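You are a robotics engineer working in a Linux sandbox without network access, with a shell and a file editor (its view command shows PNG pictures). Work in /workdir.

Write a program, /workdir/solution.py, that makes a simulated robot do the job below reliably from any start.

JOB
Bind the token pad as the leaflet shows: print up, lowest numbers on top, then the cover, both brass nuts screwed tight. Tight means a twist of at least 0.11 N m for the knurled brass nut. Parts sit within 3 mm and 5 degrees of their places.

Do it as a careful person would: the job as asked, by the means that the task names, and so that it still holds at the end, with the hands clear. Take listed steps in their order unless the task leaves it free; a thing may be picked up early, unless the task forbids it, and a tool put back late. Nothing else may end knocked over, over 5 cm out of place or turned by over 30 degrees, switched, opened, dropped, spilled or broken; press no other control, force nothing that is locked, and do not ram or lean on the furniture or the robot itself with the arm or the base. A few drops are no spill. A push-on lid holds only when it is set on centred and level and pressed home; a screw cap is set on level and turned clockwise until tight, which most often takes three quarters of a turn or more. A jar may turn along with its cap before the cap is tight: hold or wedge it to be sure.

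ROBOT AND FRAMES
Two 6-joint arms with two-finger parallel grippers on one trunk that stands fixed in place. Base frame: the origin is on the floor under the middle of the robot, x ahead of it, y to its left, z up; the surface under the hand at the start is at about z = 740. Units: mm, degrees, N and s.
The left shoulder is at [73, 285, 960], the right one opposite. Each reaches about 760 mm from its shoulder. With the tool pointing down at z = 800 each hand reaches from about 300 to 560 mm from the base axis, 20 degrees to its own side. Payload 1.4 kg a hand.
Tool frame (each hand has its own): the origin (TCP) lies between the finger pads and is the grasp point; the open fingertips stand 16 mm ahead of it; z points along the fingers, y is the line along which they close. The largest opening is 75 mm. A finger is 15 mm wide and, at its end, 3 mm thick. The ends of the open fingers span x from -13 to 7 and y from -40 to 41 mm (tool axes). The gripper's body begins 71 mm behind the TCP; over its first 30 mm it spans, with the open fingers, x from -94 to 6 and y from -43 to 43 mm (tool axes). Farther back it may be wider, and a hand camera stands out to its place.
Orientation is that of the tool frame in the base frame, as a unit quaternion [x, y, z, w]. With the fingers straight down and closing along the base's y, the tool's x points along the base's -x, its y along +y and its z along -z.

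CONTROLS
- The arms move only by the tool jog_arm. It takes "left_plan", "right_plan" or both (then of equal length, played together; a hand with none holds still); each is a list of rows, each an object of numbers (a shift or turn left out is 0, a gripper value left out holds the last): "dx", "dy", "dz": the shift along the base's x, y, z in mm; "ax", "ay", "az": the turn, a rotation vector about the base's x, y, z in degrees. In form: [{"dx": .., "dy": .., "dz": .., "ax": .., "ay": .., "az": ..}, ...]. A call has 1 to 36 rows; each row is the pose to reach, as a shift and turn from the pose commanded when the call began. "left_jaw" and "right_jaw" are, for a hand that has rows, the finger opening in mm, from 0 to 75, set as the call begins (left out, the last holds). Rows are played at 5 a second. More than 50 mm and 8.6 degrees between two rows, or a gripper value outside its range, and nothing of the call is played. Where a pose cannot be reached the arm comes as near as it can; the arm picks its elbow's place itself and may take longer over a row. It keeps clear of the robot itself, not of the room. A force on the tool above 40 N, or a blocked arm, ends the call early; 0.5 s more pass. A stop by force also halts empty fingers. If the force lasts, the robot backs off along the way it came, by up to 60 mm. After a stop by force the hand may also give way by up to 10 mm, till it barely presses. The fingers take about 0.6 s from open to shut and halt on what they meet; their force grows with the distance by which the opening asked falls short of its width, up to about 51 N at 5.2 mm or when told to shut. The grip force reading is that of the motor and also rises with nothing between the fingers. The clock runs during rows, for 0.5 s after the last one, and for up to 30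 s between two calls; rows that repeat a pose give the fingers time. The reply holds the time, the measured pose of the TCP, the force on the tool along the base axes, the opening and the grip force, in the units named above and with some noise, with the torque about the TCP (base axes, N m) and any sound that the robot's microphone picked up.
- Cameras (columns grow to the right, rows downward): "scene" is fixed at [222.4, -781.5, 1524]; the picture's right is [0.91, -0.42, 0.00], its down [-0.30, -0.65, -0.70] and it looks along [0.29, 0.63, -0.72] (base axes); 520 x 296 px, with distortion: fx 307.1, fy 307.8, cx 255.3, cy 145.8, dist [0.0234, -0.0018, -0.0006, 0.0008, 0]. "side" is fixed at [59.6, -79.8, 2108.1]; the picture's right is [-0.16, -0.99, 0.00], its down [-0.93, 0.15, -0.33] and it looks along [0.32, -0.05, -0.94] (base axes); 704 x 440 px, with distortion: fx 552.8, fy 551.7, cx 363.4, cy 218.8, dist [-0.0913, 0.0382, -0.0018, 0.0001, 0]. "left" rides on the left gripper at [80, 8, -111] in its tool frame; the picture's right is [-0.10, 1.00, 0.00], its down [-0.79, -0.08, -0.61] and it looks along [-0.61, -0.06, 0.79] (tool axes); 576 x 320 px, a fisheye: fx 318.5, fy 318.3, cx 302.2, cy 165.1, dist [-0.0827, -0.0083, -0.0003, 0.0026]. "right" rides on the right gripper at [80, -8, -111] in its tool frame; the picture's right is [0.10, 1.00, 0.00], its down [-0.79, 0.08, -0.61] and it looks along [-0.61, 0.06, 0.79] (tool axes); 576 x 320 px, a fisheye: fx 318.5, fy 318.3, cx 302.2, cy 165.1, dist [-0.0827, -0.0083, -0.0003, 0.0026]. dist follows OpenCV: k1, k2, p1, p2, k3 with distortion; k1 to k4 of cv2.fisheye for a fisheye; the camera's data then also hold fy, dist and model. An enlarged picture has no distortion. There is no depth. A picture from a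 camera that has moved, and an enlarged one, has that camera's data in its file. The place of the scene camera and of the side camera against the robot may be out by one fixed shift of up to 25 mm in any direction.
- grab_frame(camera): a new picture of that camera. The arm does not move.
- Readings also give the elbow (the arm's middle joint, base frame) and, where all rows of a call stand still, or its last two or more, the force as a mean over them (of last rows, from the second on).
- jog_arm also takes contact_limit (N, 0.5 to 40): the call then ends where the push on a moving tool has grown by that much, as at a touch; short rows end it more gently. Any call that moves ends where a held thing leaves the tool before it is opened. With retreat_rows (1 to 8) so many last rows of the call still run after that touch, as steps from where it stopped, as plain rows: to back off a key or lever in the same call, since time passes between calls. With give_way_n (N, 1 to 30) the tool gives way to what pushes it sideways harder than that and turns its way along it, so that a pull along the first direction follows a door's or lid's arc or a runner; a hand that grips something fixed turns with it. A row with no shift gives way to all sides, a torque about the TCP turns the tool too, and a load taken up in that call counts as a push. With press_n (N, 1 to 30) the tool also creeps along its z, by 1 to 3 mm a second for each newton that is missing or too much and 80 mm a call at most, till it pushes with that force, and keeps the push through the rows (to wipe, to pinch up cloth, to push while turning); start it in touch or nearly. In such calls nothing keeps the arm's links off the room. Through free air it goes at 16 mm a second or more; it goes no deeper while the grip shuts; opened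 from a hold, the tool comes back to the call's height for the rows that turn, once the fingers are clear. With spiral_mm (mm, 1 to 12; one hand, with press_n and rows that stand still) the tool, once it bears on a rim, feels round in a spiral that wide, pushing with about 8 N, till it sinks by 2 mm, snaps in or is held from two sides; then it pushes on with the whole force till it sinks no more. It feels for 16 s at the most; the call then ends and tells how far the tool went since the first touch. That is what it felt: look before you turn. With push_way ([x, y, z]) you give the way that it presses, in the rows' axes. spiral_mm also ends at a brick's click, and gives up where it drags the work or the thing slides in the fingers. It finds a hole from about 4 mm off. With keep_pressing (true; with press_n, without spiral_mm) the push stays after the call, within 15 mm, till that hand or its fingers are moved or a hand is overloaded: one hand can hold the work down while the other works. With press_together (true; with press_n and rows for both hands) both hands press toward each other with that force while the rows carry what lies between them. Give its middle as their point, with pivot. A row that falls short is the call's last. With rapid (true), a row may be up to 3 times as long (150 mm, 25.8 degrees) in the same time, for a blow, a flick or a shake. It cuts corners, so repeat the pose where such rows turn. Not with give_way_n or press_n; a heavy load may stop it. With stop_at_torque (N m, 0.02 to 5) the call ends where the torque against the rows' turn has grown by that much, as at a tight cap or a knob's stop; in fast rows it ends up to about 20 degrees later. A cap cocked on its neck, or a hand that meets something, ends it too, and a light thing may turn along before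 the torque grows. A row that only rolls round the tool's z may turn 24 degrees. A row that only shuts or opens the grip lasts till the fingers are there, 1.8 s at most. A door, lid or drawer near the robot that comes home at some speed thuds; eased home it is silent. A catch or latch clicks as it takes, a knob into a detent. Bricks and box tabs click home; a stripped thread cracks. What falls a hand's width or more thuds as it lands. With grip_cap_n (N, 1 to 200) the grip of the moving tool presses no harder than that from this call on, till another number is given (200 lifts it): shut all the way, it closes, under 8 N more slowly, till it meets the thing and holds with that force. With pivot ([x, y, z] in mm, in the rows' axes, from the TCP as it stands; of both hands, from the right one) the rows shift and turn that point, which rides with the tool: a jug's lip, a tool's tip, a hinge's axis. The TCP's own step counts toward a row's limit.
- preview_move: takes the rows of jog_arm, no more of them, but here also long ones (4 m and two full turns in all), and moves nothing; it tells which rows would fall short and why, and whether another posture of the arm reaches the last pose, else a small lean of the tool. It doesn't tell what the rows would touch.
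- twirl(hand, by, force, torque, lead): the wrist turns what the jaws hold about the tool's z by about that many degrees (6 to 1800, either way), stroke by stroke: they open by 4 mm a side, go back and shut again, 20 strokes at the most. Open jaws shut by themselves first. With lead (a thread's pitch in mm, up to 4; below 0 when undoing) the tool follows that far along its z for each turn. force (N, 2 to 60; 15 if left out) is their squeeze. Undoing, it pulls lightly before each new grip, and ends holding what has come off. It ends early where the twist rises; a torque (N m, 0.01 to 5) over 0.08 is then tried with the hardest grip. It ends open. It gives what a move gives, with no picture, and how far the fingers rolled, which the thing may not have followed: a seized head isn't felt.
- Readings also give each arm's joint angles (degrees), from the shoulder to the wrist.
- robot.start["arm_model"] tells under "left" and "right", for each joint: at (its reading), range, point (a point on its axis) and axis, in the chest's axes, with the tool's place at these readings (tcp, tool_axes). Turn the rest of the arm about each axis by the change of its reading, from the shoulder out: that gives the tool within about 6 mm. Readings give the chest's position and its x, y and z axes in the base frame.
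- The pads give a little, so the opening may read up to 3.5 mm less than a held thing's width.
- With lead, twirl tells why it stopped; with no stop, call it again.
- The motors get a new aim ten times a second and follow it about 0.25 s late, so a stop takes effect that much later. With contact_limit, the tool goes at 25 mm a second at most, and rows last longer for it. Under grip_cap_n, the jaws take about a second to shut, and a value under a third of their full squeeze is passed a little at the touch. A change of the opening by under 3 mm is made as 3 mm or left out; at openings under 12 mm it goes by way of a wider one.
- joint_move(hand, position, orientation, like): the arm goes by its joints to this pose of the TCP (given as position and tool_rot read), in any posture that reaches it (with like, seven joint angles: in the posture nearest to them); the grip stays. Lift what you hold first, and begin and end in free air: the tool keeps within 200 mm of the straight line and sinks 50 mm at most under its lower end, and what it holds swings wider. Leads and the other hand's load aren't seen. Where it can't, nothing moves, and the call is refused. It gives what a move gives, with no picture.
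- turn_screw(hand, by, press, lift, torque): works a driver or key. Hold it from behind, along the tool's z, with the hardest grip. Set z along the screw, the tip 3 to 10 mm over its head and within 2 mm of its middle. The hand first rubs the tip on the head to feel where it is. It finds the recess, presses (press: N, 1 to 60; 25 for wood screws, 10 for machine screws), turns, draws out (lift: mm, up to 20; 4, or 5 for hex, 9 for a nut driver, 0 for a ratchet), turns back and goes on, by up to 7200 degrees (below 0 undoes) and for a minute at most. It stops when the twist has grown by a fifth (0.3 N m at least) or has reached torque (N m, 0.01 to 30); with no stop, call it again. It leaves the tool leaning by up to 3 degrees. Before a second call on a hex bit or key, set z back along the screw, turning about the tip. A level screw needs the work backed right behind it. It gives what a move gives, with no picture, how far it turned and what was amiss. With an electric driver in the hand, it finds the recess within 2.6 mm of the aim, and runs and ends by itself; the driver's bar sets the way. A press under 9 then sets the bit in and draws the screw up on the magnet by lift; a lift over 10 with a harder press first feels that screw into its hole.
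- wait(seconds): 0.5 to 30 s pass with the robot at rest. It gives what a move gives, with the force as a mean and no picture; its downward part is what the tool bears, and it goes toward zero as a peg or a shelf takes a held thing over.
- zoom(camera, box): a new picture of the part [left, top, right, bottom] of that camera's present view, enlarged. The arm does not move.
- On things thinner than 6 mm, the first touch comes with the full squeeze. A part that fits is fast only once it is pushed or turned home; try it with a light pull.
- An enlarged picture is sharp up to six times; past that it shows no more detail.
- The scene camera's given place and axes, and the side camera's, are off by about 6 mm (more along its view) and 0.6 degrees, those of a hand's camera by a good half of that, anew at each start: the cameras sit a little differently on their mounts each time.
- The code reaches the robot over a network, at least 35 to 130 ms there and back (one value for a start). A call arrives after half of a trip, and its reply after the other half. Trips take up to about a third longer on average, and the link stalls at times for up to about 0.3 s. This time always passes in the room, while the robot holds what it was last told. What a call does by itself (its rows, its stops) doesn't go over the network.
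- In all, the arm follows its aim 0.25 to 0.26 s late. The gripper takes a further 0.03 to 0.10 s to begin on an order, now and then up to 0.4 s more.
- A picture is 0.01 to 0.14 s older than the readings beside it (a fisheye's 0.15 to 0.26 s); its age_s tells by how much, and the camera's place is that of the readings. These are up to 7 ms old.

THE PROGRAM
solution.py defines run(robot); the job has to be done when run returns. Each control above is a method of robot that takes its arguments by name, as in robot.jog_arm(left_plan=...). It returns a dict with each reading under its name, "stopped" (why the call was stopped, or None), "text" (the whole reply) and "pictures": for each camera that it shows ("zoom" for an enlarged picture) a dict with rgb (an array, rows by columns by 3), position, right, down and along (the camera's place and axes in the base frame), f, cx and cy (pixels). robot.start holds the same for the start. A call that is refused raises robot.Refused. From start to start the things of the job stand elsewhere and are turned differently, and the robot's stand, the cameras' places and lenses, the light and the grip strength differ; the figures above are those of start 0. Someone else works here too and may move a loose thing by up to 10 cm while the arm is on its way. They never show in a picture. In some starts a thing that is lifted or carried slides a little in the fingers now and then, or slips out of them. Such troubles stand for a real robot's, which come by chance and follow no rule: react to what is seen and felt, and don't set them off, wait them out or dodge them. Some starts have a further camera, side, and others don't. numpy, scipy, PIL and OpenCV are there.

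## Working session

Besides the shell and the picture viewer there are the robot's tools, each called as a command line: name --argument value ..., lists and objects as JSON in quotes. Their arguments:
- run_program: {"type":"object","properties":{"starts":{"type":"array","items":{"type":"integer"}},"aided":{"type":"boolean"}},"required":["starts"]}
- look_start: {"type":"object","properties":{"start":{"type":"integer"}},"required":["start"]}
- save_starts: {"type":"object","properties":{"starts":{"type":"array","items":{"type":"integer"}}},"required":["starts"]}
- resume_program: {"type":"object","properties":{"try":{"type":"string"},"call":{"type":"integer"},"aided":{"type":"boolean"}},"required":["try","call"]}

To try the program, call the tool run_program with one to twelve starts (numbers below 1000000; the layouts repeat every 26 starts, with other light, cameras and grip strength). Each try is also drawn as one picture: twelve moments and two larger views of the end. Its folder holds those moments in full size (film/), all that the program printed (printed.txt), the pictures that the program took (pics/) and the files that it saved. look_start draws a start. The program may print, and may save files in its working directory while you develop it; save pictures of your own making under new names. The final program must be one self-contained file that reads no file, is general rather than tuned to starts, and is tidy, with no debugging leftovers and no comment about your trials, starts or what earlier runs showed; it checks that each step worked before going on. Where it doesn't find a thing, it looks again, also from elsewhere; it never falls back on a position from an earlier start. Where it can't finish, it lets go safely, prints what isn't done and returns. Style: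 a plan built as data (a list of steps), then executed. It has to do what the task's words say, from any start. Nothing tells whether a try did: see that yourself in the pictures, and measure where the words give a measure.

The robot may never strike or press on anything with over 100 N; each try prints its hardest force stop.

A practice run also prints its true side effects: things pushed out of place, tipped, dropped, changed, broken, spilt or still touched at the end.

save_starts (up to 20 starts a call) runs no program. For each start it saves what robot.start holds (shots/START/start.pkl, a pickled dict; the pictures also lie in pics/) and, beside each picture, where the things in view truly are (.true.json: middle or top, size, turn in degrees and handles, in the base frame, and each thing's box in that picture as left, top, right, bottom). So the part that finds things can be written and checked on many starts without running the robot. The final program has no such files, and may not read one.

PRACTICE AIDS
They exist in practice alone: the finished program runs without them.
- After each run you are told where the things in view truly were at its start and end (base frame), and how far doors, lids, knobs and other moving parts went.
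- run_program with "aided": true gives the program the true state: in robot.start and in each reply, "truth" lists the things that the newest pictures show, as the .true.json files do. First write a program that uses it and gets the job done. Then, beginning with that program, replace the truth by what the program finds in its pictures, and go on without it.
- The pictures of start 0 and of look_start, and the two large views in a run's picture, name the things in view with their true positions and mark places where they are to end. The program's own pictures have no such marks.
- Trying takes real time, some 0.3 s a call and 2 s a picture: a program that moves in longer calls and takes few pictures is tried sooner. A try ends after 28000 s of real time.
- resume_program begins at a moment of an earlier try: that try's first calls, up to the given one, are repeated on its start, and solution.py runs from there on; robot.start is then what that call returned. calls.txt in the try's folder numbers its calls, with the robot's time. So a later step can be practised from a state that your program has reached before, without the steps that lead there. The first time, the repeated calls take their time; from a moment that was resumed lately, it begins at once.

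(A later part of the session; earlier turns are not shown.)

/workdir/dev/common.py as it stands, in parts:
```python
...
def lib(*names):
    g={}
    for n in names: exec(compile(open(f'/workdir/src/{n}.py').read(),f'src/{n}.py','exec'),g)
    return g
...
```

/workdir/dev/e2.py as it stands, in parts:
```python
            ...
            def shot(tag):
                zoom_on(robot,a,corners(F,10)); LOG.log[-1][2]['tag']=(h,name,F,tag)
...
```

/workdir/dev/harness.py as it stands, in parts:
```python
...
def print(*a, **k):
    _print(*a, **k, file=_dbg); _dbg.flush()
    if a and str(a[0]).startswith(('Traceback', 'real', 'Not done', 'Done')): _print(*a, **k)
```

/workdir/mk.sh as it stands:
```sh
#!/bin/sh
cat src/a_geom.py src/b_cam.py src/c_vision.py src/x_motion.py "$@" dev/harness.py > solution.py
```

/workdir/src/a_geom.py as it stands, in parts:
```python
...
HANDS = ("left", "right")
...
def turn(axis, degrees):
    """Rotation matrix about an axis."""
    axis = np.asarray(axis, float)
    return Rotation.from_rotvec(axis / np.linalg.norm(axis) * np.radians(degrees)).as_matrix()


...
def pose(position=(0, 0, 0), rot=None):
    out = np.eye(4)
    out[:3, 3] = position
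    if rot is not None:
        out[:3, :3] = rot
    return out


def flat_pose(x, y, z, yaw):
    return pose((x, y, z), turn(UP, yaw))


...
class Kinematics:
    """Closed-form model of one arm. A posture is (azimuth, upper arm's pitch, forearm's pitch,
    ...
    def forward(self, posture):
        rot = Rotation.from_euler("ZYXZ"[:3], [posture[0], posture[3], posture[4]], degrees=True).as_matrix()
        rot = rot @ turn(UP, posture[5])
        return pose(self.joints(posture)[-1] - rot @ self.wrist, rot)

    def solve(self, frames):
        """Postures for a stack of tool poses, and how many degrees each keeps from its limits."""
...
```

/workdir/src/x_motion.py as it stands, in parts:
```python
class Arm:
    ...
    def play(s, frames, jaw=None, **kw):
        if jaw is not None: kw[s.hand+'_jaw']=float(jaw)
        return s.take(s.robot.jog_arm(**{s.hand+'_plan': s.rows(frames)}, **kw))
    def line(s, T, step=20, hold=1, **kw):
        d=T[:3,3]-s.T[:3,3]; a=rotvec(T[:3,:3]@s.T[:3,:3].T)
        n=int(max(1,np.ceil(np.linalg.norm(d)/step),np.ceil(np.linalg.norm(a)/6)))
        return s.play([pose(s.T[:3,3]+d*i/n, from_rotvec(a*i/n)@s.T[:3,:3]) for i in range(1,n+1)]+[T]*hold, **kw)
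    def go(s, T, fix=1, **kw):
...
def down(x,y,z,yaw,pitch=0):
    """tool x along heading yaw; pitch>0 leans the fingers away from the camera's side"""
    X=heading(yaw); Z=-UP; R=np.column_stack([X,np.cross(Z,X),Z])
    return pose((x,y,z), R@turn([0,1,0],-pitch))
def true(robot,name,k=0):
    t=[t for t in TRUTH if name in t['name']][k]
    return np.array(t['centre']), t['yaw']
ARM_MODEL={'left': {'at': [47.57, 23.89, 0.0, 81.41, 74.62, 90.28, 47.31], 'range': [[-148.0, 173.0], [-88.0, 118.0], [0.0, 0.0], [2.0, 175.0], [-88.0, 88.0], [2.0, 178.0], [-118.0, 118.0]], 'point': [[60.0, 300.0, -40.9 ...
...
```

```bash
cd /workdir && cat dev/common.py dev/draw.py dev/v.py dev/t_tip.py dev/t_cal.py; ls dev runs
```

```text
import pickle, json, glob, os, sys
def lib(*names):
    g={}
    for n in names: exec(compile(open(f'/workdir/src/{n}.py').read(),f'src/{n}.py','exec'),g)
    return g
def shot(s):
    d=pickle.load(open(f'/workdir/shots/{s}/start.pkl','rb'))
    T={}
    for f in glob.glob(f'/workdir/shots/{s}/pics/*.true.json'):
        for t in json.load(open(f))['things']: T[(t['name'],tuple(t['centre']))]=t
    return d,list(T.values())
def load(run):
    import cv2
    d=glob.glob(f'/workdir/runs/{run}*')[0]
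    L=pickle.load(open(d+'/log.pkl','rb'))
    files=sorted([f for f in glob.glob(d+'/pics/*.png') if not os.path.basename(f).startswith('000_')], key=lambda f:int(os.path.basename(f).split('_')[0]))
    ps=[p for n,k,r in L[1:] for c,p in r.get('pictures',{}).items()]
    if len(ps)!=len(files): print('picture count differs',len(ps),len(files))
    for p,f in zip(ps[::-1],files[::-1]): p['file']=f
    for c,p in L[0][2]['pictures'].items(): p['file']=d+f'/pics/000_{c}.png'
    return L
def pic(L,n,cam=None):
    import cv2
    ps=L[n][2]['pictures']; p=dict(ps[cam] if cam else list(ps.values())[0])
    p['rgb']=cv2.imread(p['file'])[:,:,::-1].copy()
    return p
def draw_fit(G,v,name,F,im=None,col=(0,0,255)):
    import numpy as np, cv2
    if im is None:
        im=v.rgb[:,:,::-1].astype(np.uint8).copy()
        c=cv2.findContours(v.free,cv2.RETR_LIST,cv2.CHAIN_APPROX_SIMPLE)[0]; cv2.drawContours(im,c,-1,(255,0,255),1)
    if F is None: return im
    P=np.vstack([G['slab_outline'](10,F[:3,3],False)[0],G['hole_outline']()[0]])
    for p in v.project(G['apply'](F,P)):
        if abs(p).max()<5000: cv2.circle(im,(int(p[0]*16),int(p[1]*16)),12,col,-1,cv2.LINE_AA,4)
    return im
def tile(ims,cols,out='t.png',sc=1.0):
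    import numpy as np, cv2
    ims=[cv2.resize(i,None,fx=sc,fy=sc,interpolation=cv2.INTER_AREA) for i in ims]
    H=max(i.shape[0] for i in ims); W=max(i.shape[1] for i in ims); o=[]
    for i in ims:
        c=np.zeros((H,W,3),np.uint8); c[:i.shape[0],:i.shape[1]]=i; o.append(c)
    while len(o)%cols: o.append(o[0]*0)
    cv2.imwrite(out,np.vstack([np.hstack(o[i:i+cols]) for i in range(0,len(o),cols)]))
def last_reading(L,n):
    while 'time' not in L[n][2] or 'left_position' not in L[n][2]: n-=1
    return L[n][2]
from common import *; from draw import *
import cv2, numpy as np
# v.py run cols scale gain n...
run,cols,sc,g=sys.argv[1],int(sys.argv[2]),float(sys.argv[3]),float(sys.argv[4])
L=load(run); ims=[]
ns=[n for n,(a,k,r) in enumerate(L) if n and r.get('pictures')]
sel=[]
for a in sys.argv[5:]:
    if '-' in a: lo,hi=map(int,a.split('-')); sel+=[n for n in ns if lo<=n<=hi]
    else: sel.append(int(a))
for n in sel or ns:
    im=(255*(pic(L,n)['rgb'][:,:,::-1]/255.)**(1/g)).astype(np.uint8).copy(); cv2.putText(im,str(n),(4,22),0,0.8,(0,255,255),2); ims.append(im)
tile(ims,cols,'/workdir/dev/t.png',sc)
from common import *; from draw import *
G=lib('a_geom','b_cam','c_vision'); globals().update(G)
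np.set_printoptions(suppress=True,precision=2,linewidth=190)
def fingertip(view, tool, side, width):
    tip=np.array([7,side*(width/2+1.5),15.])
    middle,ahead,beside=view.project(apply(tool,tip+[[0,0,0],[0,0,1],[0,1,0]]))
    scale=np.linalg.norm(beside-middle)
    across=unit(beside-middle); up=np.array([across[1],-across[0]]); up*=np.sign(up@(ahead-middle))
    a,b=np.meshgrid(np.arange(-18,18,0.1),np.arange(-22,14,0.1))
    pixels=middle+scale*(a[...,None]*across+b[...,None]*up)
    value=sample(view.smooth,pixels).max(2)
    dark=(value<(np.percentile(value[:60],15)+np.percentile(value,65))/2).astype(np.uint8)
    dark=cv2.morphologyEx(dark,cv2.MORPH_OPEN,np.ones((5,5),np.uint8))
    labels=cv2.connectedComponents(dark)[1]
    finger=labels==np.bincount(labels[0][labels[0]>0]).argmax()
    cap=finger&(b>b[finger].max()-2.0)
    return pixels[cap].mean(0), cap.sum()*0.01
MT={('0','left'):[.86,-1.47,-2.77],('0','right'):[-4.3,-.59,2.96],('6','left'):[-1.16,-.11,2.31],('6','right'):[-10.05,.81,10.93],('9','left'):[-1.36,-.2,2.36],('9','right'):[-.61,.4,-2.31]}
MR={('0','left'):[-.09,-.08,.03],('0','right'):[-.26,.03,-.07],('6','left'):[.42,-.06,.02],('6','right'):[.1,.03,.04],('9','left'):[-.06,-.05,.1],('9','right'):[.28,-.42,.05]}
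from scipy.optimize import least_squares
for s in '069':
    L=load('007_start'+s)
    for h in HANDS:
        obs=[];Ms=[]
        for n,(a,k,r) in enumerate(L):
            if 'tag' not in r or r['tag'][0]!=h: continue
            rr=last_reading(L,n); tool=pose(rr[h+'_position'],Rotation.from_quat(rr[h+'_tool_rot']).as_matrix()); w=r['tag'][1]
            v=read_colours(View(pic(L,n)),None,tool,w); Ms.append(inverse(tool)@v.pose)
            if w==0: continue
            for side in (-1,1):
                p,area=fingertip(v,tool,side,w)
                if 3<area<9: obs.append((side,w,(p-v.centre)/v.focal,area))
        M=np.mean(Ms,0); M[:3,:3]=Rotation.from_matrix(M[:3,:3]).as_matrix()
        C=pose(MT[s,h],from_rotvec(MR[s,h]))@M
        def res(x):
            o=[]
            for side,w,u,_ in obs:
                l=apply(inverse(C),[x[0],x[1]+side*(w/2+x[3]),x[2]]); o+=list((l[:2]/l[2]-u)*150)
            return o
        r=least_squares(res,[7,0,15,1.5]); print(s,h,len(obs),r.x,np.abs(r.fun).max().round(2),np.array([o[3] for o in obs]))
from common import *; from draw import *
G=lib('a_geom','b_cam','c_vision'); globals().update(G)
from scipy.optimize import least_squares
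np.set_printoptions(suppress=True,precision=2,linewidth=190)
out=pickle.load(open('err.pkl','rb'))
def jq(q): return np.array([q[0],q[1],q[2]-q[1],q[3]-q[2],q[4],q[5]])
def qj(j): return np.array([j[0],j[1],j[1]+j[2],j[1]+j[2]+j[3],j[4],j[5]])
for (run,h),(k,D) in out.items():
    kin=Kinematics.__new__(Kinematics); kin.__dict__=k
    M=np.mean([inverse(d['tool'])@d['cam'] for d in D],0); M[:3,:3]=Rotation.from_matrix(M[:3,:3]).as_matrix()
    big=[d for d in D if d['tag']=='big']; names=sorted({d['name'] for d in D})
    for d in D:
        d['t']=d['cam']@inverse(M); d['p']=kin.solve(d['t'])[0]; d['rel']=inverse(d['t'])@d['seen']
    for mode,on in (('off+mt',[1,0,1,0,0,0]),('+mrot',[1,0,1,1,0,0]),('+flex',[1,1,1,1,0,0]),('+geom',[1,1,1,1,1,0]),('+gain',[1,1,1,1,0,1])):
        sig=np.concatenate([np.full(6,3.*on[0]),np.full(4,1.*on[1]),np.full(3,4.*on[2]),np.full(3,.5*on[3]),np.full(8,1.*on[4]),np.full(6,1.*on[5]),np.full(6,.3)])
        def res(z,DD):
            x=z*sig; R=[]
            for d in DD:
                q=d['p']; s=np.sin(np.radians(q))
                t4=s[3]*0.3; t3=s[2]*0.7+t4*0.5; t2=s[1]*0.7+t3*0.6
                j=jq(q)+x[:6]+np.array([0,x[6]*t2,x[7]*t3,x[8]*t4*2,x[9]*s[4],0])+x[24:30]*np.radians(jq(q)-[0,40,60,70,0,0])
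                k2=Kinematics.__new__(Kinematics); k2.__dict__=dict(k); k2.upper+=x[16]; k2.fore+=x[17]; k2.base=k2.base+x[18:21]*2
                T=k2.forward(qj(j)); T=pose(kin.base,from_rotvec([x[21]*.3,x[22]*.3,0]))@pose(-kin.base)@T
                S=T@pose(x[10:13],from_rotvec(x[13:16]))@d['rel']
                o=x[30+3*names.index(d['name']):][:3]
                F=flat_pose(d['F'][0,3]+o[0],d['F'][1,3]+o[1],750,yaw_of(d['F'])+o[2])
                R.append([*(S[:3,3]-F[:3,3]),*rotvec(S[:3,:3]@F[:3,:3].T)])
            return np.array(R)
        w=np.array([1,1,.4,.15,.15,.2])
        r=least_squares(lambda z:np.concatenate([(res(z,big)/w).ravel(),z]),np.zeros(len(sig)))
        x=r.x*sig; e=res(r.x,big)
        print(run,h,mode,'rms',e.std(0),'off',x[:6],'flex',x[6:10],'mt',x[10:13],x[13:16], x[16:24] if on[4] else x[24:30] if on[5] else '')
    print('   mount read',M[:3,3])
dev:
col.py
common.py
draw.py
e1.py
e2.py
e3.py
err.pkl
harness.py
kin0.py
m1.png
m2.png
m3.png
m4.png
m5.png
meas.py
mont.py
ov.py
t.png
t_cal.py
t_err.py
t_fit.py
t_kin.py
t_tip.py
tile.py
v.py

runs:
003_start0
004_start0
005_start0
006_start0
006_start6
006_start9
007_start0
007_start6
007_start9
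```

```bash
cd /workdir && cat dev/e2.py; python3 - <<'E'
import json,glob
for f in sorted(glob.glob('shots/0/pics/*.true.json'))[:1]:
    print(open(f).read()[:3000])
E
cd dev; python3 - <<'E'
from common import *
import numpy as np
for s in range(26):
    d,T=shot(s)
    print(s, list(d['pictures']), ' | '.join(f"{t['name'][:14]} {t['centre'][0]:.0f},{t['centre'][1]:.0f},{t.get('yaw',0):.0f}" for t in sorted(T,key=lambda t:t['name'])))
E
```

```text
def run(robot):
    global TRUTH, START
    START=robot.start; TRUTH=robot.start['truth']
    A={h:Arm(robot,h) for h in HANDS}
    rng=np.random.default_rng(1)
    park={'left':down(270,420,930,205),'right':down(270,-420,930,155)}
    for h in HANDS: A[h].go(park[h])
    for h in HANDS:
        a=A[h]
        W=sorted([t for t in TRUTH if 'wad' in t['name']],key=lambda t:abs(np.hypot(*(np.array(t['centre'][:2])-a.kin.base[:2]))-380))
        for t,cnt in zip(W[:2],(14,6)):
            F=flat_pose(*t['centre'][:2],750,t['yaw']); name=t['name'].split()[0]
            az=np.degrees(np.arctan2(*(F[1::-1,3]-a.kin.base[1::-1])))
            def shot(tag):
                zoom_on(robot,a,corners(F,10)); LOG.log[-1][2]['tag']=(h,name,F,tag)
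            k=0
            for i in range(2000):
                T=down(*(F[:2,3]+rng.uniform(-25,25,2)),rng.uniform(825,890),az+180+rng.uniform(-110,110),rng.uniform(-15,30))
                T=pose(T[:3,3]-T[:3,2]*[40,40,0],T[:3,:3])
                if a.kin.solve(T)[1]<4: continue
                a.go(T); shot('big'); k+=1
                if k>=cnt: break
            if cnt==14:
                T=max([down(*F[:2,3],825,t['yaw']+f,p) for f in (0,180) for p in (0,10)],key=lambda T:a.kin.solve(T)[1])
                a.go(T); shot('small')
                for d in ([10,0,0],[0,0,0],[-10,0,0],[0,0,0],[0,10,0],[0,0,0],[0,-10,0],[0,0,0],[0,0,10],[0,0,0],[0,0,-10],[0,0,0]):
                    a.line(shifted(T,d),hold=2); shot('small')
                for ax in range(3):
                    for s in (3,0,-3,0):
                        a.line(T@pose(rot=turn(np.eye(3)[ax],s)),hold=2); shot('small')
        a.go(shifted(a.T,[0,0,40])); a.go(park[h])
{"time_s": 0.0, "things": [{"name": "back board", "centre": [492.0, -178.0, 767.0], "size": [150.0, 54.0, 55.0], "yaw": -77.0, "tilt": 0, "foot_top_z": [740.0, 795.0], "box": [150, 174, 245, 210]}, {"name": "blue token wad", "centre": [608.0, 23.0, 745.0], "size": [150.0, 54.0, 10.0], "yaw": -124.0, "tilt": 0, "foot_top_z": [740.0, 750.0], "box": [284, 211, 378, 258]}, {"name": "green token wad", "centre": [321.0, -291.0, 745.0], "size": [150.0, 54.0, 10.0], "yaw": 174.0, "tilt": 0, "foot_top_z": [740.0, 750.0], "box": [59, 52, 132, 157]}, {"name": "yellow token wad", "centre": [329.0, -61.0, 745.0], "size": [150.0, 54.0, 10.0], "yaw": 60.0, "tilt": 0, "foot_top_z": [740.0, 750.0], "box": [175, 39, 315, 132]}, {"name": "pink token wad", "centre": [480.0, -463.0, 745.0], "size": [150.0, 54.0, 10.0], "yaw": -11.0, "tilt": 0, "foot_top_z":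 [740.0, 750.0], "box": [51, 164, 96, 224]}, {"name": "red pad cover", "centre": [601.0, -179.0, 755.0], "size": [150.0, 54.0, 3.0], "yaw": -84.0, "tilt": 0, "foot_top_z": [754.0, 757.0], "box": [231, 229, 260, 253]}, {"name": "knurled brass nut", "centre": [648.0, 178.0, 745.0], "size": [22.0, 22.0, 11.0], "yaw": -53.0, "tilt": 0, "foot_top_z": [740.0, 751.0]}, {"name": "knurled brass nut", "centre": [663.0, -483.0, 745.0], "size": [22.0, 22.0, 11.0], "yaw": 33.0, "tilt": 0, "foot_top_z": [740.0, 751.0], "box": [103, 246, 114, 257]}, {"name": "cover rest", "centre": [601.0, -179.0, 747.0], "size": [112.0, 40.0, 14.0], "yaw": -84.0, "tilt": 0, "foot_top_z": [740.0, 754.0]}]}
0 ['scene', 'right', 'left', 'side'] back board 492,-178,-77 | blue token wad 608,23,-124 | cover rest 601,-179,-84 | green token wa 321,-291,174 | knurled brass  648,178,-53 | knurled brass  663,-483,33 | pink token wad 480,-463,-11 | red pad cover 601,-179,-84 | yellow token w 329,-61,60
1 ['scene', 'right', 'left', 'side'] back board 453,80,-84 | blue token wad 681,407,24 | green token wa 588,-180,-74 | knurled brass  424,215,-19 | knurled brass  659,68,-69 | pink token wad 318,40,156 | red pad cover 584,37,-81 | yellow token w 453,386,-45
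2 ['scene', 'right', 'left', 'side'] back board 316,-337,105 | blue token wad 452,-141,34 | green token wa 487,-300,-138 | knurled brass  564,122,-25 | knurled brass  567,-490,15 | pink token wad 638,-368,-108 | red pad cover 628,-160,-111 | yellow token w 472,51,-65
3 ['scene', 'right', 'left', 'side'] back board 437,-53,28 | blue token wad 600,133,114 | green token wa 434,-371,-137 | knurled brass  504,326,44 | knurled brass  368,-251,-129 | pink token wad 593,-268,118 | red pad cover 582,-77,-104 | yellow token w 424,179,168
4 ['scene', 'right', 'left', 'side'] back board 306,-128,-129 | blue token wad 628,156,-88 | green token wa 553,-471,143 | knurled brass  457,386,126 | knurled brass  457,-80,-7 | pink token wad 576,-175,118 | red pad cover 610,-10,-90 | yellow token w 435,115,90
5 ['scene', 'right', 'left', 'side'] back board 401,-98,176 | blue token wad 661,211,-8 | cover rest 573,6,-59 | green token wa 552,-244,-176 | knurled brass  675,294,-161 | knurled brass  520,-178,-29 | pink token wad 506,-500,9 | red pad cover 573,6,-59 | yellow token w 383,189,125
6 ['scene', 'right', 'left', 'side'] back board 480,-13,172 | blue token wad 525,298,-128 | green token wa 345,-125,-98 | knurled brass  570,187,-154 | knurled brass  509,-147,101 | pink token wad 599,-290,-52 | red pad cover 634,21,-103 | yellow token w 348,117,-135
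7 ['scene', 'right', 'left', 'side'] back board 545,-218,-58 | blue token wad 693,317,-72 | cover rest 578,-26,-87 | green token wa 459,-35,-54 | knurled brass  390,358,106 | knurled brass  610,-364,-57 | pink token wad 415,-384,84 | red pad cover 578,-26,-87 | yellow token w 543,173,-139
8 ['scene', 'right', 'left', 'side'] back board 374,-71,-126 | blue token wad 528,329,178 | cover rest 520,-50,-106 | green token wa 395,-280,41 | knurled brass  560,108,23 | knurled brass  502,-366,-48 | pink token wad 636,-545,127 | red pad cover 520,-50,-106 | yellow token w 345,124,-80
9 ['scene', 'right', 'left', 'side'] back board 509,-59,99 | blue token wad 540,213,31 | green token wa 416,-325,-174 | knurled brass  345,94,-20 | knurled brass  480,-182,54 | pink token wad 656,-317,-78 | red pad cover 618,-6,-74 | yellow token w 364,-122,-157
10 ['scene', 'right', 'left', 'side'] back board 576,-226,-127 | blue token wad 321,37,-40 | cover rest 555,58,-93 | green token wa 324,-187,150 | knurled brass  481,-26,-72 | knurled brass  482,-250,176 | pink token wad 368,-422,-163 | red pad cover 555,58,-93 | yellow token w 274,238,-125
11 ['scene', 'right', 'left', 'side'] back board 426,-150,-3 | blue token wad 647,250,-86 | cover rest 642,16,-124 | green token wa 433,-289,-25 | knurled brass  502,298,61 | knurled brass  637,-139,114 | pink token wad 449,-25,100 | red pad cover 642,16,-124 | yellow token w 436,142,-37
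12 ['scene', 'right', 'left', 'side'] back board 336,1,27 | blue token wad 597,194,-41 | cover rest 602,26,-79 | green token wa 425,-122,-169 | knurled brass  516,16,-52 | knurled brass  543,-395,-86 | pink token wad 609,-202,81 | red pad cover 602,26,-79 | yellow token w 402,300,76
13 ['scene', 'right', 'left', 'side'] back board 472,-68,180 | blue token wad 498,115,0 | green token wa 334,-229,-180 | knurled brass  499,210,-6 | knurled brass  441,-155,78 | pink token wad 663,-285,140 | red pad cover 614,-112,-97 | yellow token w 322,166,9
14 ['scene', 'right', 'left', 'side'] back board 482,-190,-93 | blue token wad 665,80,161 | green token wa 489,-477,-71 | knurled brass  485,-43,-89 | knurled brass  465,-328,79 | pink token wad 628,-401,72 | red pad cover 607,-90,-80 | yellow token w 337,-20,11
15 ['scene', 'right', 'left', 'side'] back board 400,-106,-121 | blue token wad 571,44,-75 | green token wa 483,-292,29 | knurled brass  394,76,125 | knurled brass  663,-270,132 | pink token wad 682,-454,-176 | red pad cover 664,-89,-93 | yellow token w 563,222,64
16 ['scene', 'right', 'left', 'side'] back board 519,-85,-76 | blue token wad 336,141,133 | green token wa 351,-183,-19 | knurled brass  498,126,97 | knurled brass  669,-332,136 | pink token wad 549,-299,61 | red pad cover 611,-73,-92 | yellow token w 376,-30,108
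17 ['scene', 'right', 'left', 'side'] back board 516,-98,-119 | blue token wad 578,242,-112 | green token wa 317,-237,26 | knurled brass  380,249,-68 | knurled brass  519,-207,57 | pink token wad 535,-440,53 | red pad cover 683,-171,-65 | yellow token w 424,82,-112
18 ['scene', 'right', 'left', 'side'] back board 434,162,-21 | blue token wad 616,91,-166 | green token wa 402,-330,-83 | knurled brass  567,212,-7 | knurled brass  585,-499,-168 | pink token wad 620,-262,-49 | red pad cover 531,-60,-111 | yellow token w 321,-8,161
19 ['scene', 'right', 'left', 'side'] back board 485,65,-132 | blue token wad 615,340,-54 | green token wa 364,-203,-73 | knurled brass  490,337,-36 | knurled brass  254,30,-75 | pink token wad 617,-106,44 | red pad cover 635,130,-62 | yellow token w 404,311,-74
20 ['scene', 'right', 'left', 'side'] back board 478,-94,146 | blue token wad 635,126,-104 | green token wa 370,-351,29 | knurled brass  402,58,20 | knurled brass  588,-267,42 | pink token wad 592,-368,15 | red pad cover 630,-59,-87 | yellow token w 400,198,58
21 ['scene', 'right', 'left', 'side'] back board 463,4,-91 | blue token wad 619,367,-17 | cover rest 603,35,-103 | green token wa 333,-40,-103 | knurled brass  512,199,-40 | knurled brass  411,-136,117 | pink token wad 644,-168,90 | red pad cover 603,35,-103 | yellow token w 376,205,-62
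22 ['scene', 'right', 'left', 'side'] back board 463,-104,64 | blue token wad 603,103,-25 | green token wa 368,-287,-88 | knurled brass  466,321,39 | knurled brass  307,-362,-15 | pink token wad 615,-313,-148 | red pad cover 572,-116,-89 | yellow token w 394,68,-170
23 ['scene', 'right', 'left', 'side'] back board 424,137,173 | blue token wad 481,21,-154 | cover rest 615,12,-91 | green token wa 419,-198,-147 | knurled brass  667,318,22 | knurled brass  359,-381,-68 | pink token wad 683,-328,-71 | red pad cover 615,12,-91 | yellow token w 373,333,-151
24 ['scene', 'right', 'left', 'side'] back board 498,-142,-93 | blue token wad 523,46,-15 | cover rest 621,-182,-89 | green token wa 316,-178,153 | knurled brass  681,52,-55 | knurled brass  305,-348,10 | pink token wad 526,-450,-103 | red pad cover 621,-182,-89 | yellow token w 271,-7,85
25 ['scene', 'right', 'left', 'side'] back board 474,164,-167 | blue token wad 550,17,177 | green token wa 476,-229,-41 | knurled brass  480,245,122 | knurled brass  653,-278,-62 | pink token wad 451,-70,3 | red pad cover 623,-130,-111 | yellow token w 716,185,2
```

View /workdir/start0/pics/000_side.png

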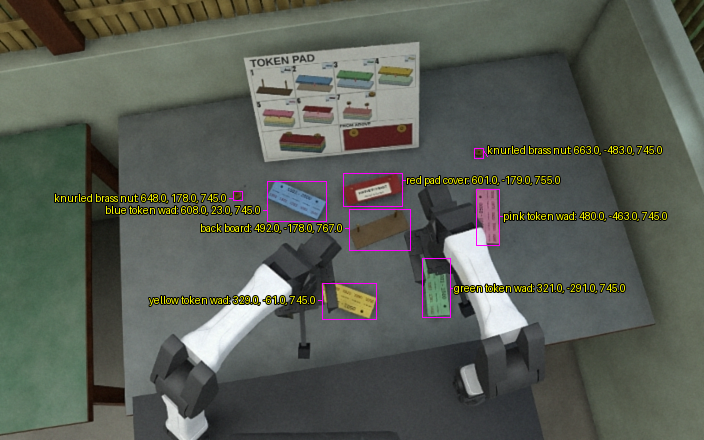

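```bash
cd /workdir/dev && cat > t_reach.py <<'E'
from common import *
G=lib('a_geom','b_cam','c_vision','x_motion'); globals().update(G)
import itertools
K={h:Kinematics(ARM_MODEL[h],np.array([0,0,960.])) for h in HANDS}
def grasps(offs,pitches,skew=0,lean=0):
    out=[];par=[]
    for o,f,p,sk,le in itertools.product(offs,(0,180),pitches,{-skew,skew},{-lean,lean}):
        T=down(o,0,0,f+sk,p); T=pose(T[:3,3],turn([1,0,0],le)@T[:3,:3])
        out.append(T@pose((-3,0,-14))); par.append((o,f,p,sk,le))
    return np.array(out),par
for s in range(26):
    d,T=shot(s); line=[]
    for t in sorted(T,key=lambda t:t['name']):
        if 'wad' in t['name'] or 'pad cover' in t['name']:
            F=flat_pose(*t['centre'][:2],t['foot_top_z'][1]-6,t['yaw'])
            res=None
            for lab,(offs,ps,sk,le) in dict(easy=((-20,0,20),(-10,0,10,20),0,0),p35=((-45,0,45),(20,35),0,0),p45=((-60,0,60),(35,45),0,0),sk15=((-60,0,60),(35,45),15,0),sk15le7=((-60,0,60),(35,45),15,7),sk30=((-60,0,60),(35,45),30,0),sk45=((-60,0,60),(35,45),45,0),sk60=((-60,0,60),(35,45),60,0)).items():
                g,par=grasps(offs,ps,sk,le)
                m={h:K[h].solve(F@g)[1].max() for h in HANDS}
                if max(m.values())>4: res=lab; break
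            if res!='easy': line.append(f"{t['name'][:4]}:{res}")
    print(s,*line)
E
python3 t_reach.py
```

```text
0 blue:p35 red :sk15
1 blue:p35 gree:sk15 red :p35
2 pink:sk15 red :p35
3 red :p35
4 blue:sk15 red :sk15
5 blue:p35 red :p35
6 red :sk15
7 blue:sk30 red :p45
8 pink:p35
9 pink:sk15le7 red :p45
10
11 blue:sk15le7 red :p45
12 pink:p35 red :p35
13 pink:p35 red :p45
14 blue:p35 pink:sk15 red :sk15
15 blue:p35 pink:p35 red :sk15le7
16 red :sk15
17 red :sk45
18 blue:p35
19 pink:p35 red :p35
20 blue:sk15le7 red :sk15le7
21 pink:sk15le7 red :p45
22
23 pink:sk15le7 red :sk15
24 red :sk15
25 red :p35 yell:p35
```

```bash
cd /workdir && cat > dev/e4.py <<'E'

def jq(q): return np.array([q[0],q[1],q[2]-q[1],q[3]-q[2],q[4],q[5]])
def qj(j): return np.array([j[0],j[1],j[1]+j[2],j[1]+j[2]+j[3],j[4],j[5]])
def run(robot):
    global TRUTH, START
    np.set_printoptions(suppress=True,precision=2,linewidth=190)
    START=robot.start
    A={h:Arm(robot,h) for h in HANDS}
    park={'left':down(270,420,930,205),'right':down(270,-420,930,155)}
    for h in HANDS: A[h].go(park[h])
    a=A['right']
    for T in (down(400,-100,840,130),down(560,-150,850,200,35)):
        a.go(T)
        j0=jq(a.kin.solve(a.T)[0]); cmd=a.kin.forward(qj(j0))
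        def cmdto(js):
            nonlocal cmd
            keep=a.T; a.T=cmd
            F=[a.kin.forward(qj(j)) for j in js]
            a.play(F); cmd=F[-1]
            return jq(a.kin.solve(a.T)[0])-j0
        sg=np.array([1,-1,-1,1,1,1])
        print('pose',j0)
        for v in (2.5,2.0,1.6,1.2,0.8,0.4,0,-0.4,-0.8,-1.2,-0.8,-0.4,0,0.4,0.8,1.2):
            print(v, cmdto([j0+sg*v]*2)*sg)
        for amp in (2,2,1.2,1.2,0.7):
            print('back',amp,cmdto([j0+sg*amp]*2+[j0+sg*amp/2,j0,j0])*sg, a.T[:3,3])
        for k in range(3):
            print('dither',cmdto([j0+sg*v for v in (1.2,-1.0,0.8,-0.7,0.6,-0.5,0.4,-0.3,0.2,-0.1,0,0)])*sg, a.T[:3,3])
        robot.wait(seconds=3); print('wait',cmdto([j0])*sg)
    a.go(down(400,-200,900,270,0))
    A['left'].go(down(400,100,900,90,30))
    robot.zoom(camera='left',box=[0,150,575,170]); robot.grab_frame(camera='scene')
E
./mk.sh dev/e4.py
```

```text
(no output)
```

run_program --starts '[0,7]'

```text
start 0: the program ran to its end; ended at 98 s after 66 calls; force stops 0; side effects: none; picture: runs/008_start0/film.png
truly, at the start (base frame, mm): back board middle [492.0, -178.0, 767.0], turned -77.0 degrees; blue token wad middle [608.0, 23.0, 745.0], turned -124.0 degrees; green token wad middle [321.0, -291.0, 745.0], turned 174.0 degrees; yellow token wad middle [329.0, -61.0, 745.0], turned 60.0 degrees; pink token wad middle [480.0, -463.0, 745.0], turned -11.0 degrees; red pad cover middle [601.0, -179.0, 755.0], turned -84.0 degrees; knurled brass nut middle [648.0, 178.0, 745.0], turned -53.0 degrees; knurled brass nut middle [663.0, -483.0, 745.0], turned 33.0 degrees; cover rest middle [601.0, -179.0, 747.0], turned -84.0 degrees
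truly, at the end (base frame, mm): back board middle [492.0, -178.0, 767.0], turned -77.0 degrees; blue token wad middle [608.0, 23.0, 745.0], turned -124.0 degrees; green token wad middle [321.0, -291.0, 745.0], turned 174.0 degrees; yellow token wad middle [329.0, -61.0, 745.0], turned 60.0 degrees; pink token wad middle [480.0, -463.0, 745.0], turned -11.0 degrees; red pad cover middle [601.0, -179.0, 755.0], turned -84.0 degrees; knurled brass nut middle [648.0, 178.0, 745.0], turned -53.0 degrees; knurled brass nut middle [663.0, -483.0, 745.0], turned 33.0 degrees; cover rest middle [601.0, -179.0, 747.0], turned -84.0 degrees; leaflet middle [816.0, -121.0, 873.0], turned -94.0 degrees
real 72 calls 66

start 7: the program ran to its end; ended at 95 s after 66 calls; force stops 0; side effects: none; picture: runs/008_start7/film.png
truly, at the start (base frame, mm): back board middle [545.0, -218.0, 767.0], turned -58.0 degrees; blue token wad middle [693.0, 317.0, 745.0], turned -72.0 degrees; green token wad middle [459.0, -35.0, 745.0], turned -54.0 degrees; yellow token wad middle [543.0, 173.0, 745.0], turned -139.0 degrees; pink token wad middle [415.0, -384.0, 745.0], turned 84.0 degrees; red pad cover middle [578.0, -26.0, 755.0], turned -87.0 degrees; knurled brass nut middle [390.0, 358.0, 745.0], turned 106.0 degrees; knurled brass nut middle [610.0, -364.0, 745.0], turned -57.0 degrees; cover rest middle [578.0, -26.0, 747.0], turned -87.0 degrees
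truly, at the end (base frame, mm): back board middle [545.0, -218.0, 767.0], turned -58.0 degrees; blue token wad middle [693.0, 317.0, 745.0], turned -72.0 degrees; green token wad middle [459.0, -35.0, 745.0], turned -54.0 degrees; yellow token wad middle [543.0, 173.0, 745.0], turned -139.0 degrees; pink token wad middle [415.0, -384.0, 745.0], turned 84.0 degrees; red pad cover middle [578.0, -26.0, 755.0], turned -87.0 degrees; knurled brass nut middle [390.0, 358.0, 745.0], turned 106.0 degrees; knurled brass nut middle [610.0, -364.0, 745.0], turned -57.0 degrees; cover rest middle [578.0, -26.0, 747.0], turned -87.0 degrees
real 70 calls 66
```

```bash
cd /workdir && cat runs/008_start0/dbg.txt; tail -26 runs/008_start7/dbg.txt; cd dev; python3 v.py 008_start0 2 1 1.3
```

```text
pose [24.39 34.91 77.61 67.39 -0.07 74.29]
2.5 [2.23 1.98 2.2  2.02 2.54 2.12]
2.0 [1.92 1.9  2.25 2.11 2.18 1.77]
1.6 [1.53 1.56 1.84 1.89 2.03 1.65]
1.2 [1.13 1.18 1.54 1.48 1.51 1.17]
0.8 [0.92 0.98 0.83 0.94 1.06 1.06]
0.4 [0.27 0.52 0.75 0.75 0.61 0.52]
0 [-0.09 -0.16  0.38  0.42  0.47  0.31]
-0.4 [-0.53 -0.35 -0.08 -0.11 -0.02 -0.38]
-0.8 [-0.9  -0.46 -0.8  -0.8  -0.52 -0.75]
-1.2 [-1.26 -1.36 -0.64 -0.49 -0.65 -1.12]
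-0.8 [-1.15 -1.25 -0.76 -0.83 -0.64 -1.11]
-0.4 [-0.87 -0.77 -0.24 -0.23 -0.37 -0.88]
0 [-0.27 -0.47 -0.09  0.18  0.19 -0.48]
0.4 [-0.11  0.01  0.43  0.47  0.32 -0.22]
0.8 [0.41 0.19 0.85 1.04 0.9  0.57]
1.2 [0.77 0.68 1.06 1.11 1.12 0.92]
back 2 [-0.09  0.11  0.54  0.43  0.26  0.16] [402.1 -99.7 842.4]
back 2 [-0.24  0.3   0.34  0.33  0.19  0.02] [ 402.1 -100.6  842.9]
back 1.2 [-0.14  0.1   0.78  0.65  0.26  0.12] [402.6 -99.8 843.3]
back 1.2 [-0.13  0.33  0.17  0.22  0.51  0.02] [ 401.7 -101.   842.2]
back 0.7 [-0.12  0.21  0.23  0.23  0.42  0.03] [ 401.6 -100.7  841.7]
dither [-0.29 -0.17  0.38  0.47  0.22 -0.13] [ 401.  -101.6  840. ]
dither [-0.26 -0.25  0.32  0.42  0.3  -0.  ] [ 400.8 -101.7  839.2]
dither [-0.31 -0.09  0.09  0.1   0.24 -0.16] [ 401.1 -101.8  839.3]
wait [-0.31 -0.09  0.09  0.1   0.24 -0.16]
pose [16.36 39.38 72.52 33.44 -2.17 -3.23]
2.5 [2.33 2.14 1.78 2.05 2.35 1.97]
2.0 [2.04 2.   1.72 1.87 2.25 1.97]
1.6 [1.56 1.93 1.51 1.66 1.55 1.47]
1.2 [1.31 1.71 0.86 1.17 1.51 1.38]
0.8 [0.85 1.34 0.56 0.96 1.05 0.59]
0.4 [ 0.47  1.12 -0.33 -0.04  0.46  0.3 ]
0 [ 0.26  0.72 -0.6  -0.33  0.55  0.19]
-0.4 [-0.28 -0.05 -0.74 -0.44 -0.12 -0.37]
-0.8 [-0.6  -0.17 -1.58 -1.38 -0.3  -0.63]
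-1.2 [-1.01 -0.67 -1.94 -1.65 -0.87 -1.1 ]
-0.8 [-0.89 -0.64 -1.67 -1.36 -0.94 -1.08]
-0.4 [-0.53 -0.62 -1.02 -0.78 -0.54 -0.95]
0 [-0.06 -0.58 -0.67 -0.55 -0.17 -0.24]
0.4 [ 0.38 -0.04 -0.28 -0.21  0.17 -0.17]
0.8 [ 0.55  0.34 -0.15 -0.07  0.3   0.32]
1.2 [ 1.05  1.03 -0.15  0.04  0.97  0.95]
back 2 [ 0.05  0.62 -0.87 -0.63  0.13  0.23] [ 558.7 -149.5  848.9]
back 2 [ 0.26  0.33 -0.37 -0.41  0.35 -0.01] [ 559.7 -148.1  848.9]
back 1.2 [ 0.08  0.53 -0.44 -0.43 -0.02  0.06] [ 559.9 -148.5  850.3]
back 1.2 [ 0.05  0.47 -0.68 -0.73 -0.04  0.03] [ 559.7 -148.8  848.9]
back 0.7 [ 0.06  0.42 -0.75 -0.73 -0.08 -0.06] [ 559.2 -148.8  848.1]
dither [ 0.01 -0.1  -0.61 -0.58  0.07 -0.14] [ 558.7 -150.   844.1]
dither [ 0.04  0.12 -0.65 -0.54 -0.09 -0.31] [ 558.6 -149.4  845.7]
dither [-0.09  0.11 -0.98 -0.55 -0.23 -0.14] [ 557.  -150.5  843.7]
wait [-0.09  0.11 -0.98 -0.55 -0.23 -0.14]
real 72 calls 66
2.5 [2.29 1.83 1.81 1.4  2.2  2.09]
2.0 [1.88 1.56 2.   1.5  1.53 2.04]
1.6 [1.46 1.54 1.36 0.75 1.44 1.78]
1.2 [1.15 1.38 0.97 0.29 0.98 1.12]
0.8 [0.7  0.91 0.83 0.28 0.54 0.85]
0.4 [ 0.35  0.86 -0.34 -0.82  0.32  0.57]
0 [-0.04  0.14 -0.28 -0.74 -0.18  0.01]
-0.4 [-0.5  -0.36 -0.41 -0.91 -0.57 -0.2 ]
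-0.8 [-0.83 -0.76 -0.57 -1.21 -0.73 -0.72]
-1.2 [-1.2  -1.34 -1.09 -1.46 -1.18 -1.17]
-0.8 [-1.02 -1.31 -1.02 -1.6  -1.13 -1.25]
-0.4 [-0.78 -1.15 -0.2  -0.76 -0.92 -0.84]
0 [-0.38 -1.03  0.17 -0.13 -0.7  -0.49]
0.4 [ 0.04 -0.58  0.6   0.27 -0.14 -0.02]
0.8 [0.61 0.02 0.72 0.27 0.51 0.44]
1.2 [0.88 0.2  1.31 1.03 0.66 0.66]
back 2 [-0.05  0.14  0.27 -0.34 -0.18 -0.02] [ 562.6 -149.4  853.6]
back 2 [ 0.02  0.18 -0.1  -0.51 -0.04  0.02] [ 561.3 -149.5  852.1]
back 1.2 [ 0.04  0.21 -0.12 -0.78 -0.08  0.17] [ 562.1 -148.8  852.7]
back 1.2 [-0.17  0.14  0.2  -0.52 -0.21 -0.01] [ 563.2 -150.3  853.5]
back 0.7 [-0.15  0.09  0.   -0.68 -0.46 -0.03] [ 562.4 -149.6  852.2]
dither [-0.28 -0.49  0.01 -0.51 -0.49 -0.13] [ 561.1 -151.2  846.9]
dither [-0.14 -0.32 -0.03 -0.57 -0.19 -0.19] [ 561.3 -150.7  848.2]
dither [-0.14 -0.33  0.01 -0.54 -0.2  -0.19] [ 561.4 -150.7  848.3]
wait [-0.14 -0.31 -0.02 -0.56 -0.19 -0.19]
real 70 calls 66
```

View /workdir/dev/t.png

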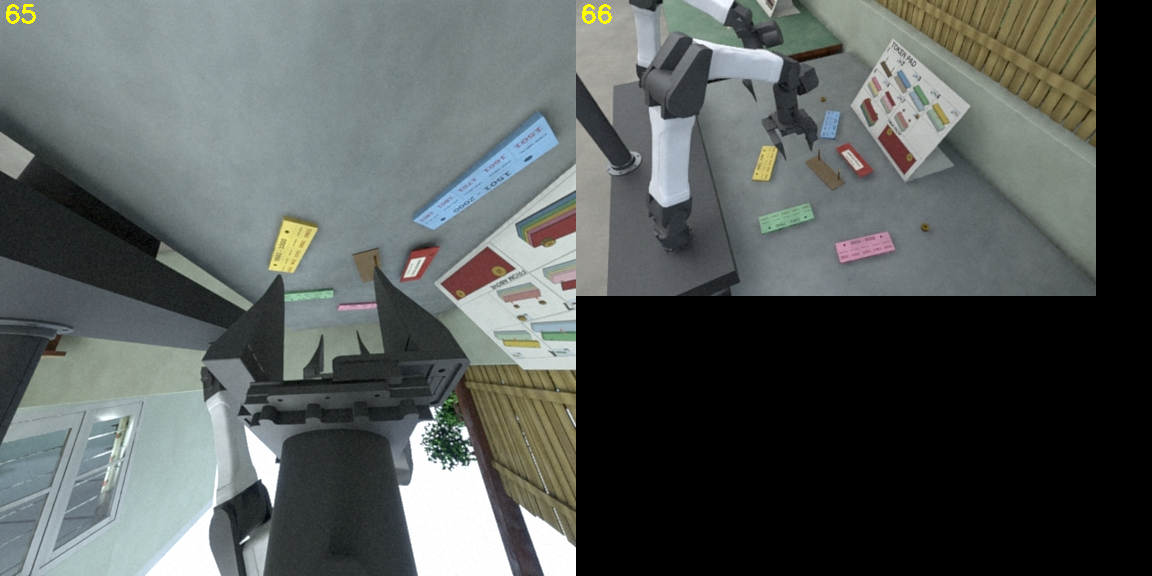

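```bash
cd /workdir/dev && python3 t_cal.py | grep -E "\+flex|\+geom|mount read"; cat t_fit.py; sed -n 1,12p ../runs/008_start0/calls.txt | cut -c1-200
```

```text
006_start0 left +flex rms [1.12 1.89 0.86 0.14 0.12 0.13] off [-0.88 -1.75  4.43 -3.81 -0.71  0.31] flex [ 0.58 -2.08  2.3  -0.5 ] mt [ 1.02 -1.43 -4.62] [-0.15 -0.13  0.03] 
006_start0 left +geom rms [0.82 0.85 0.48 0.11 0.13 0.12] off [-0.35 -0.89  0.64 -2.22 -0.18  0.34] flex [ 1.04 -0.44  1.63 -0.48] mt [ 0.86 -1.47 -2.77] [-0.09 -0.08  0.03] [-0.91 -0.42 -3.35 -0.13 -0.54  0.87 -1.99 -0.  ]
   mount read [  81.25    9.68 -112.46]
006_start0 right +flex rms [0.82 0.68 0.45 0.32 0.11 0.11] off [ 0.45 -1.06  1.15 -1.22  0.17 -2.41] flex [ 0.39 -0.32  1.83 -0.28] mt [-4.43 -0.76  2.67] [-0.24  0.06 -0.06] 
006_start0 right +geom rms [0.48 0.54 0.26 0.11 0.07 0.13] off [ 0.04  0.19  0.1  -1.22 -0.08 -2.61] flex [ 0.24  0.44  1.57 -0.51] mt [-4.3  -0.59  2.96] [-0.26  0.03 -0.07] [ 0.62  0.08 -2.    0.94  0.56 -0.12 -2.26 -0.  ]
   mount read [  80.65   -9.15 -109.92]
006_start6 left +flex rms [1.13 3.   0.74 0.24 0.25 0.13] off [ 0.04  4.53 -4.67  4.16 -1.38  0.84] flex [-2.52  2.05  0.3   0.09] mt [-1.87  0.52  1.27] [0.53 0.08 0.02] 
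006_start6 left +geom rms [0.49 0.78 0.37 0.07 0.06 0.12] off [-0.3   1.11 -0.49  3.32 -0.88  0.66] flex [ 0.    0.69  1.57 -0.47] mt [-1.16 -0.11  2.31] [ 0.42 -0.06  0.02] [ 0.48  0.56  6.37 -0.06 -0.49  0.38 -3.09 -0.  ]
   mount read [  81.25    9.72 -112.49]
006_start6 right +flex rms [0.57 0.85 0.32 0.11 0.12 0.13] off [ 0.72 -0.72  0.52 -0.83  2.02  1.87] flex [ 0.9  -0.32  1.62 -0.7 ] mt [-10.03   1.02  10.12] [0.09 0.01 0.04] 
006_start6 right +geom rms [0.5  0.66 0.15 0.11 0.11 0.12] off [ 0.51 -0.38  0.56 -0.66  1.62  1.91] flex [ 0.55 -0.68  1.66 -0.68] mt [-10.05   0.81  10.93] [0.1  0.03 0.04] [-0.36 -0.78 -0.32  0.71  0.01 -0.94 -1.1  -0.  ]
   mount read [  80.69   -9.15 -109.94]
006_start9 left +flex rms [1.06 1.57 1.31 0.35 0.26 0.13] off [-0.41 -9.46  3.65 -5.82  0.59  3.68] flex [ 6.29  3.41  0.68 -0.25] mt [-1.16 -0.53  1.51] [-0.16 -0.11  0.11] 
006_start9 left +geom rms [0.56 0.75 0.43 0.15 0.09 0.11] off [ 0.09 -1.23  0.92 -3.71  0.93  3.58] flex [ 1.42  0.65  0.52 -0.28] mt [-1.36 -0.2   2.36] [-0.06 -0.05  0.1 ] [ 0.16 -0.46 -5.33 -0.07 -0.17  0.11 -3.77  0.  ]
   mount read [  81.27    9.73 -112.52]
006_start9 right +flex rms [0.49 0.81 0.5  0.25 0.12 0.11] off [-0.61 -0.29  0.95 -0.55 -0.74  2.01] flex [ 0.2  -0.7   1.26  0.21] mt [-0.68  0.54 -3.09] [ 0.3  -0.29  0.05] 
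006_start9 right +geom rms [0.37 0.63 0.22 0.15 0.1  0.11] off [-0.27  0.46  0.54 -0.46 -0.84  2.12] flex [ 0.21 -0.26  1.48 -0.29] mt [-0.61  0.4  -2.31] [ 0.28 -0.42  0.05] [ 0.31 -0.18  0.06 -1.03  0.12 -0.24 -2.33 -0.  ]
   mount read [  80.68   -9.19 -109.93]
from common import *; from draw import *
G=lib('a_geom','b_cam','c_vision'); globals().update(G)
import time
np.set_printoptions(suppress=True,precision=2,linewidth=170)
L=load('005'); ims=[]
T={t['name']:t for t in L[0][2]['truth']}
cast=read_colours(View(pic(L,0,'right'))).cast
for n,name,key in [(5,'green','green token wad'),(8,'green','green token wad'),(11,'green','green token wad'),(16,'board','back board'),(19,'board','back board'),(22,'board','back board'),(25,'board','back board'),(28,'board','back board'),(28,'cover','red pad cover'),(31,'cover','red pad cover'),(34,'cover','red pad cover')]:
    r=last_reading(L,n); tool=pose(r['right_position'],Rotation.from_quat(r['right_tool_rot']).as_matrix())
    t0=time.time()
    v=read_colours(View(pic(L,n)),cast,tool,r['right_width'])
    t=T[key]; top=t['foot_top_z'][0]+THICKNESS[name]
    F0,sc=search_slab(v,name,top,t['centre'][:2],(170,170))
    if abs(wrap(yaw_of(F0)-t['yaw']))>90: F0=F0@pose(rot=turn(UP,180))
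    f=fit_slab(v,name,F0)
    true=flat_pose(*t['centre'][:2],top,t['yaw'])
    true_tool=true@inverse(f.frame)@tool
    print(n,name,round(sc,2),f.good,f.support,f.spread,'| dp',true_tool[:3,3]-tool[:3,3],'dr',rotvec(true_tool[:3,:3]@tool[:3,:3].T), round(time.time()-t0,2))
    ims.append(draw_fit(G,v,name,f.frame,draw_fit(G,v,name,F0,col=(255,255,0))))
tile(ims,4,sc=0.75)
1 3.8 s jog_arm
2 4.7 s jog_arm
3 6.5 s jog_arm
4 7.5 s jog_arm
5 10.6 s jog_arm
6 11.6 s jog_arm
7 12.5 s jog_arm
8 13.5 s jog_arm
9 14.4 s jog_arm
10 15.4 s jog_arm
11 16.4 s jog_arm
12 17.3 s jog_arm
```

```bash
cd /workdir/dev && python3 v.py 005 3 0.8 1.2 16-28
```

```text
(no output)
```

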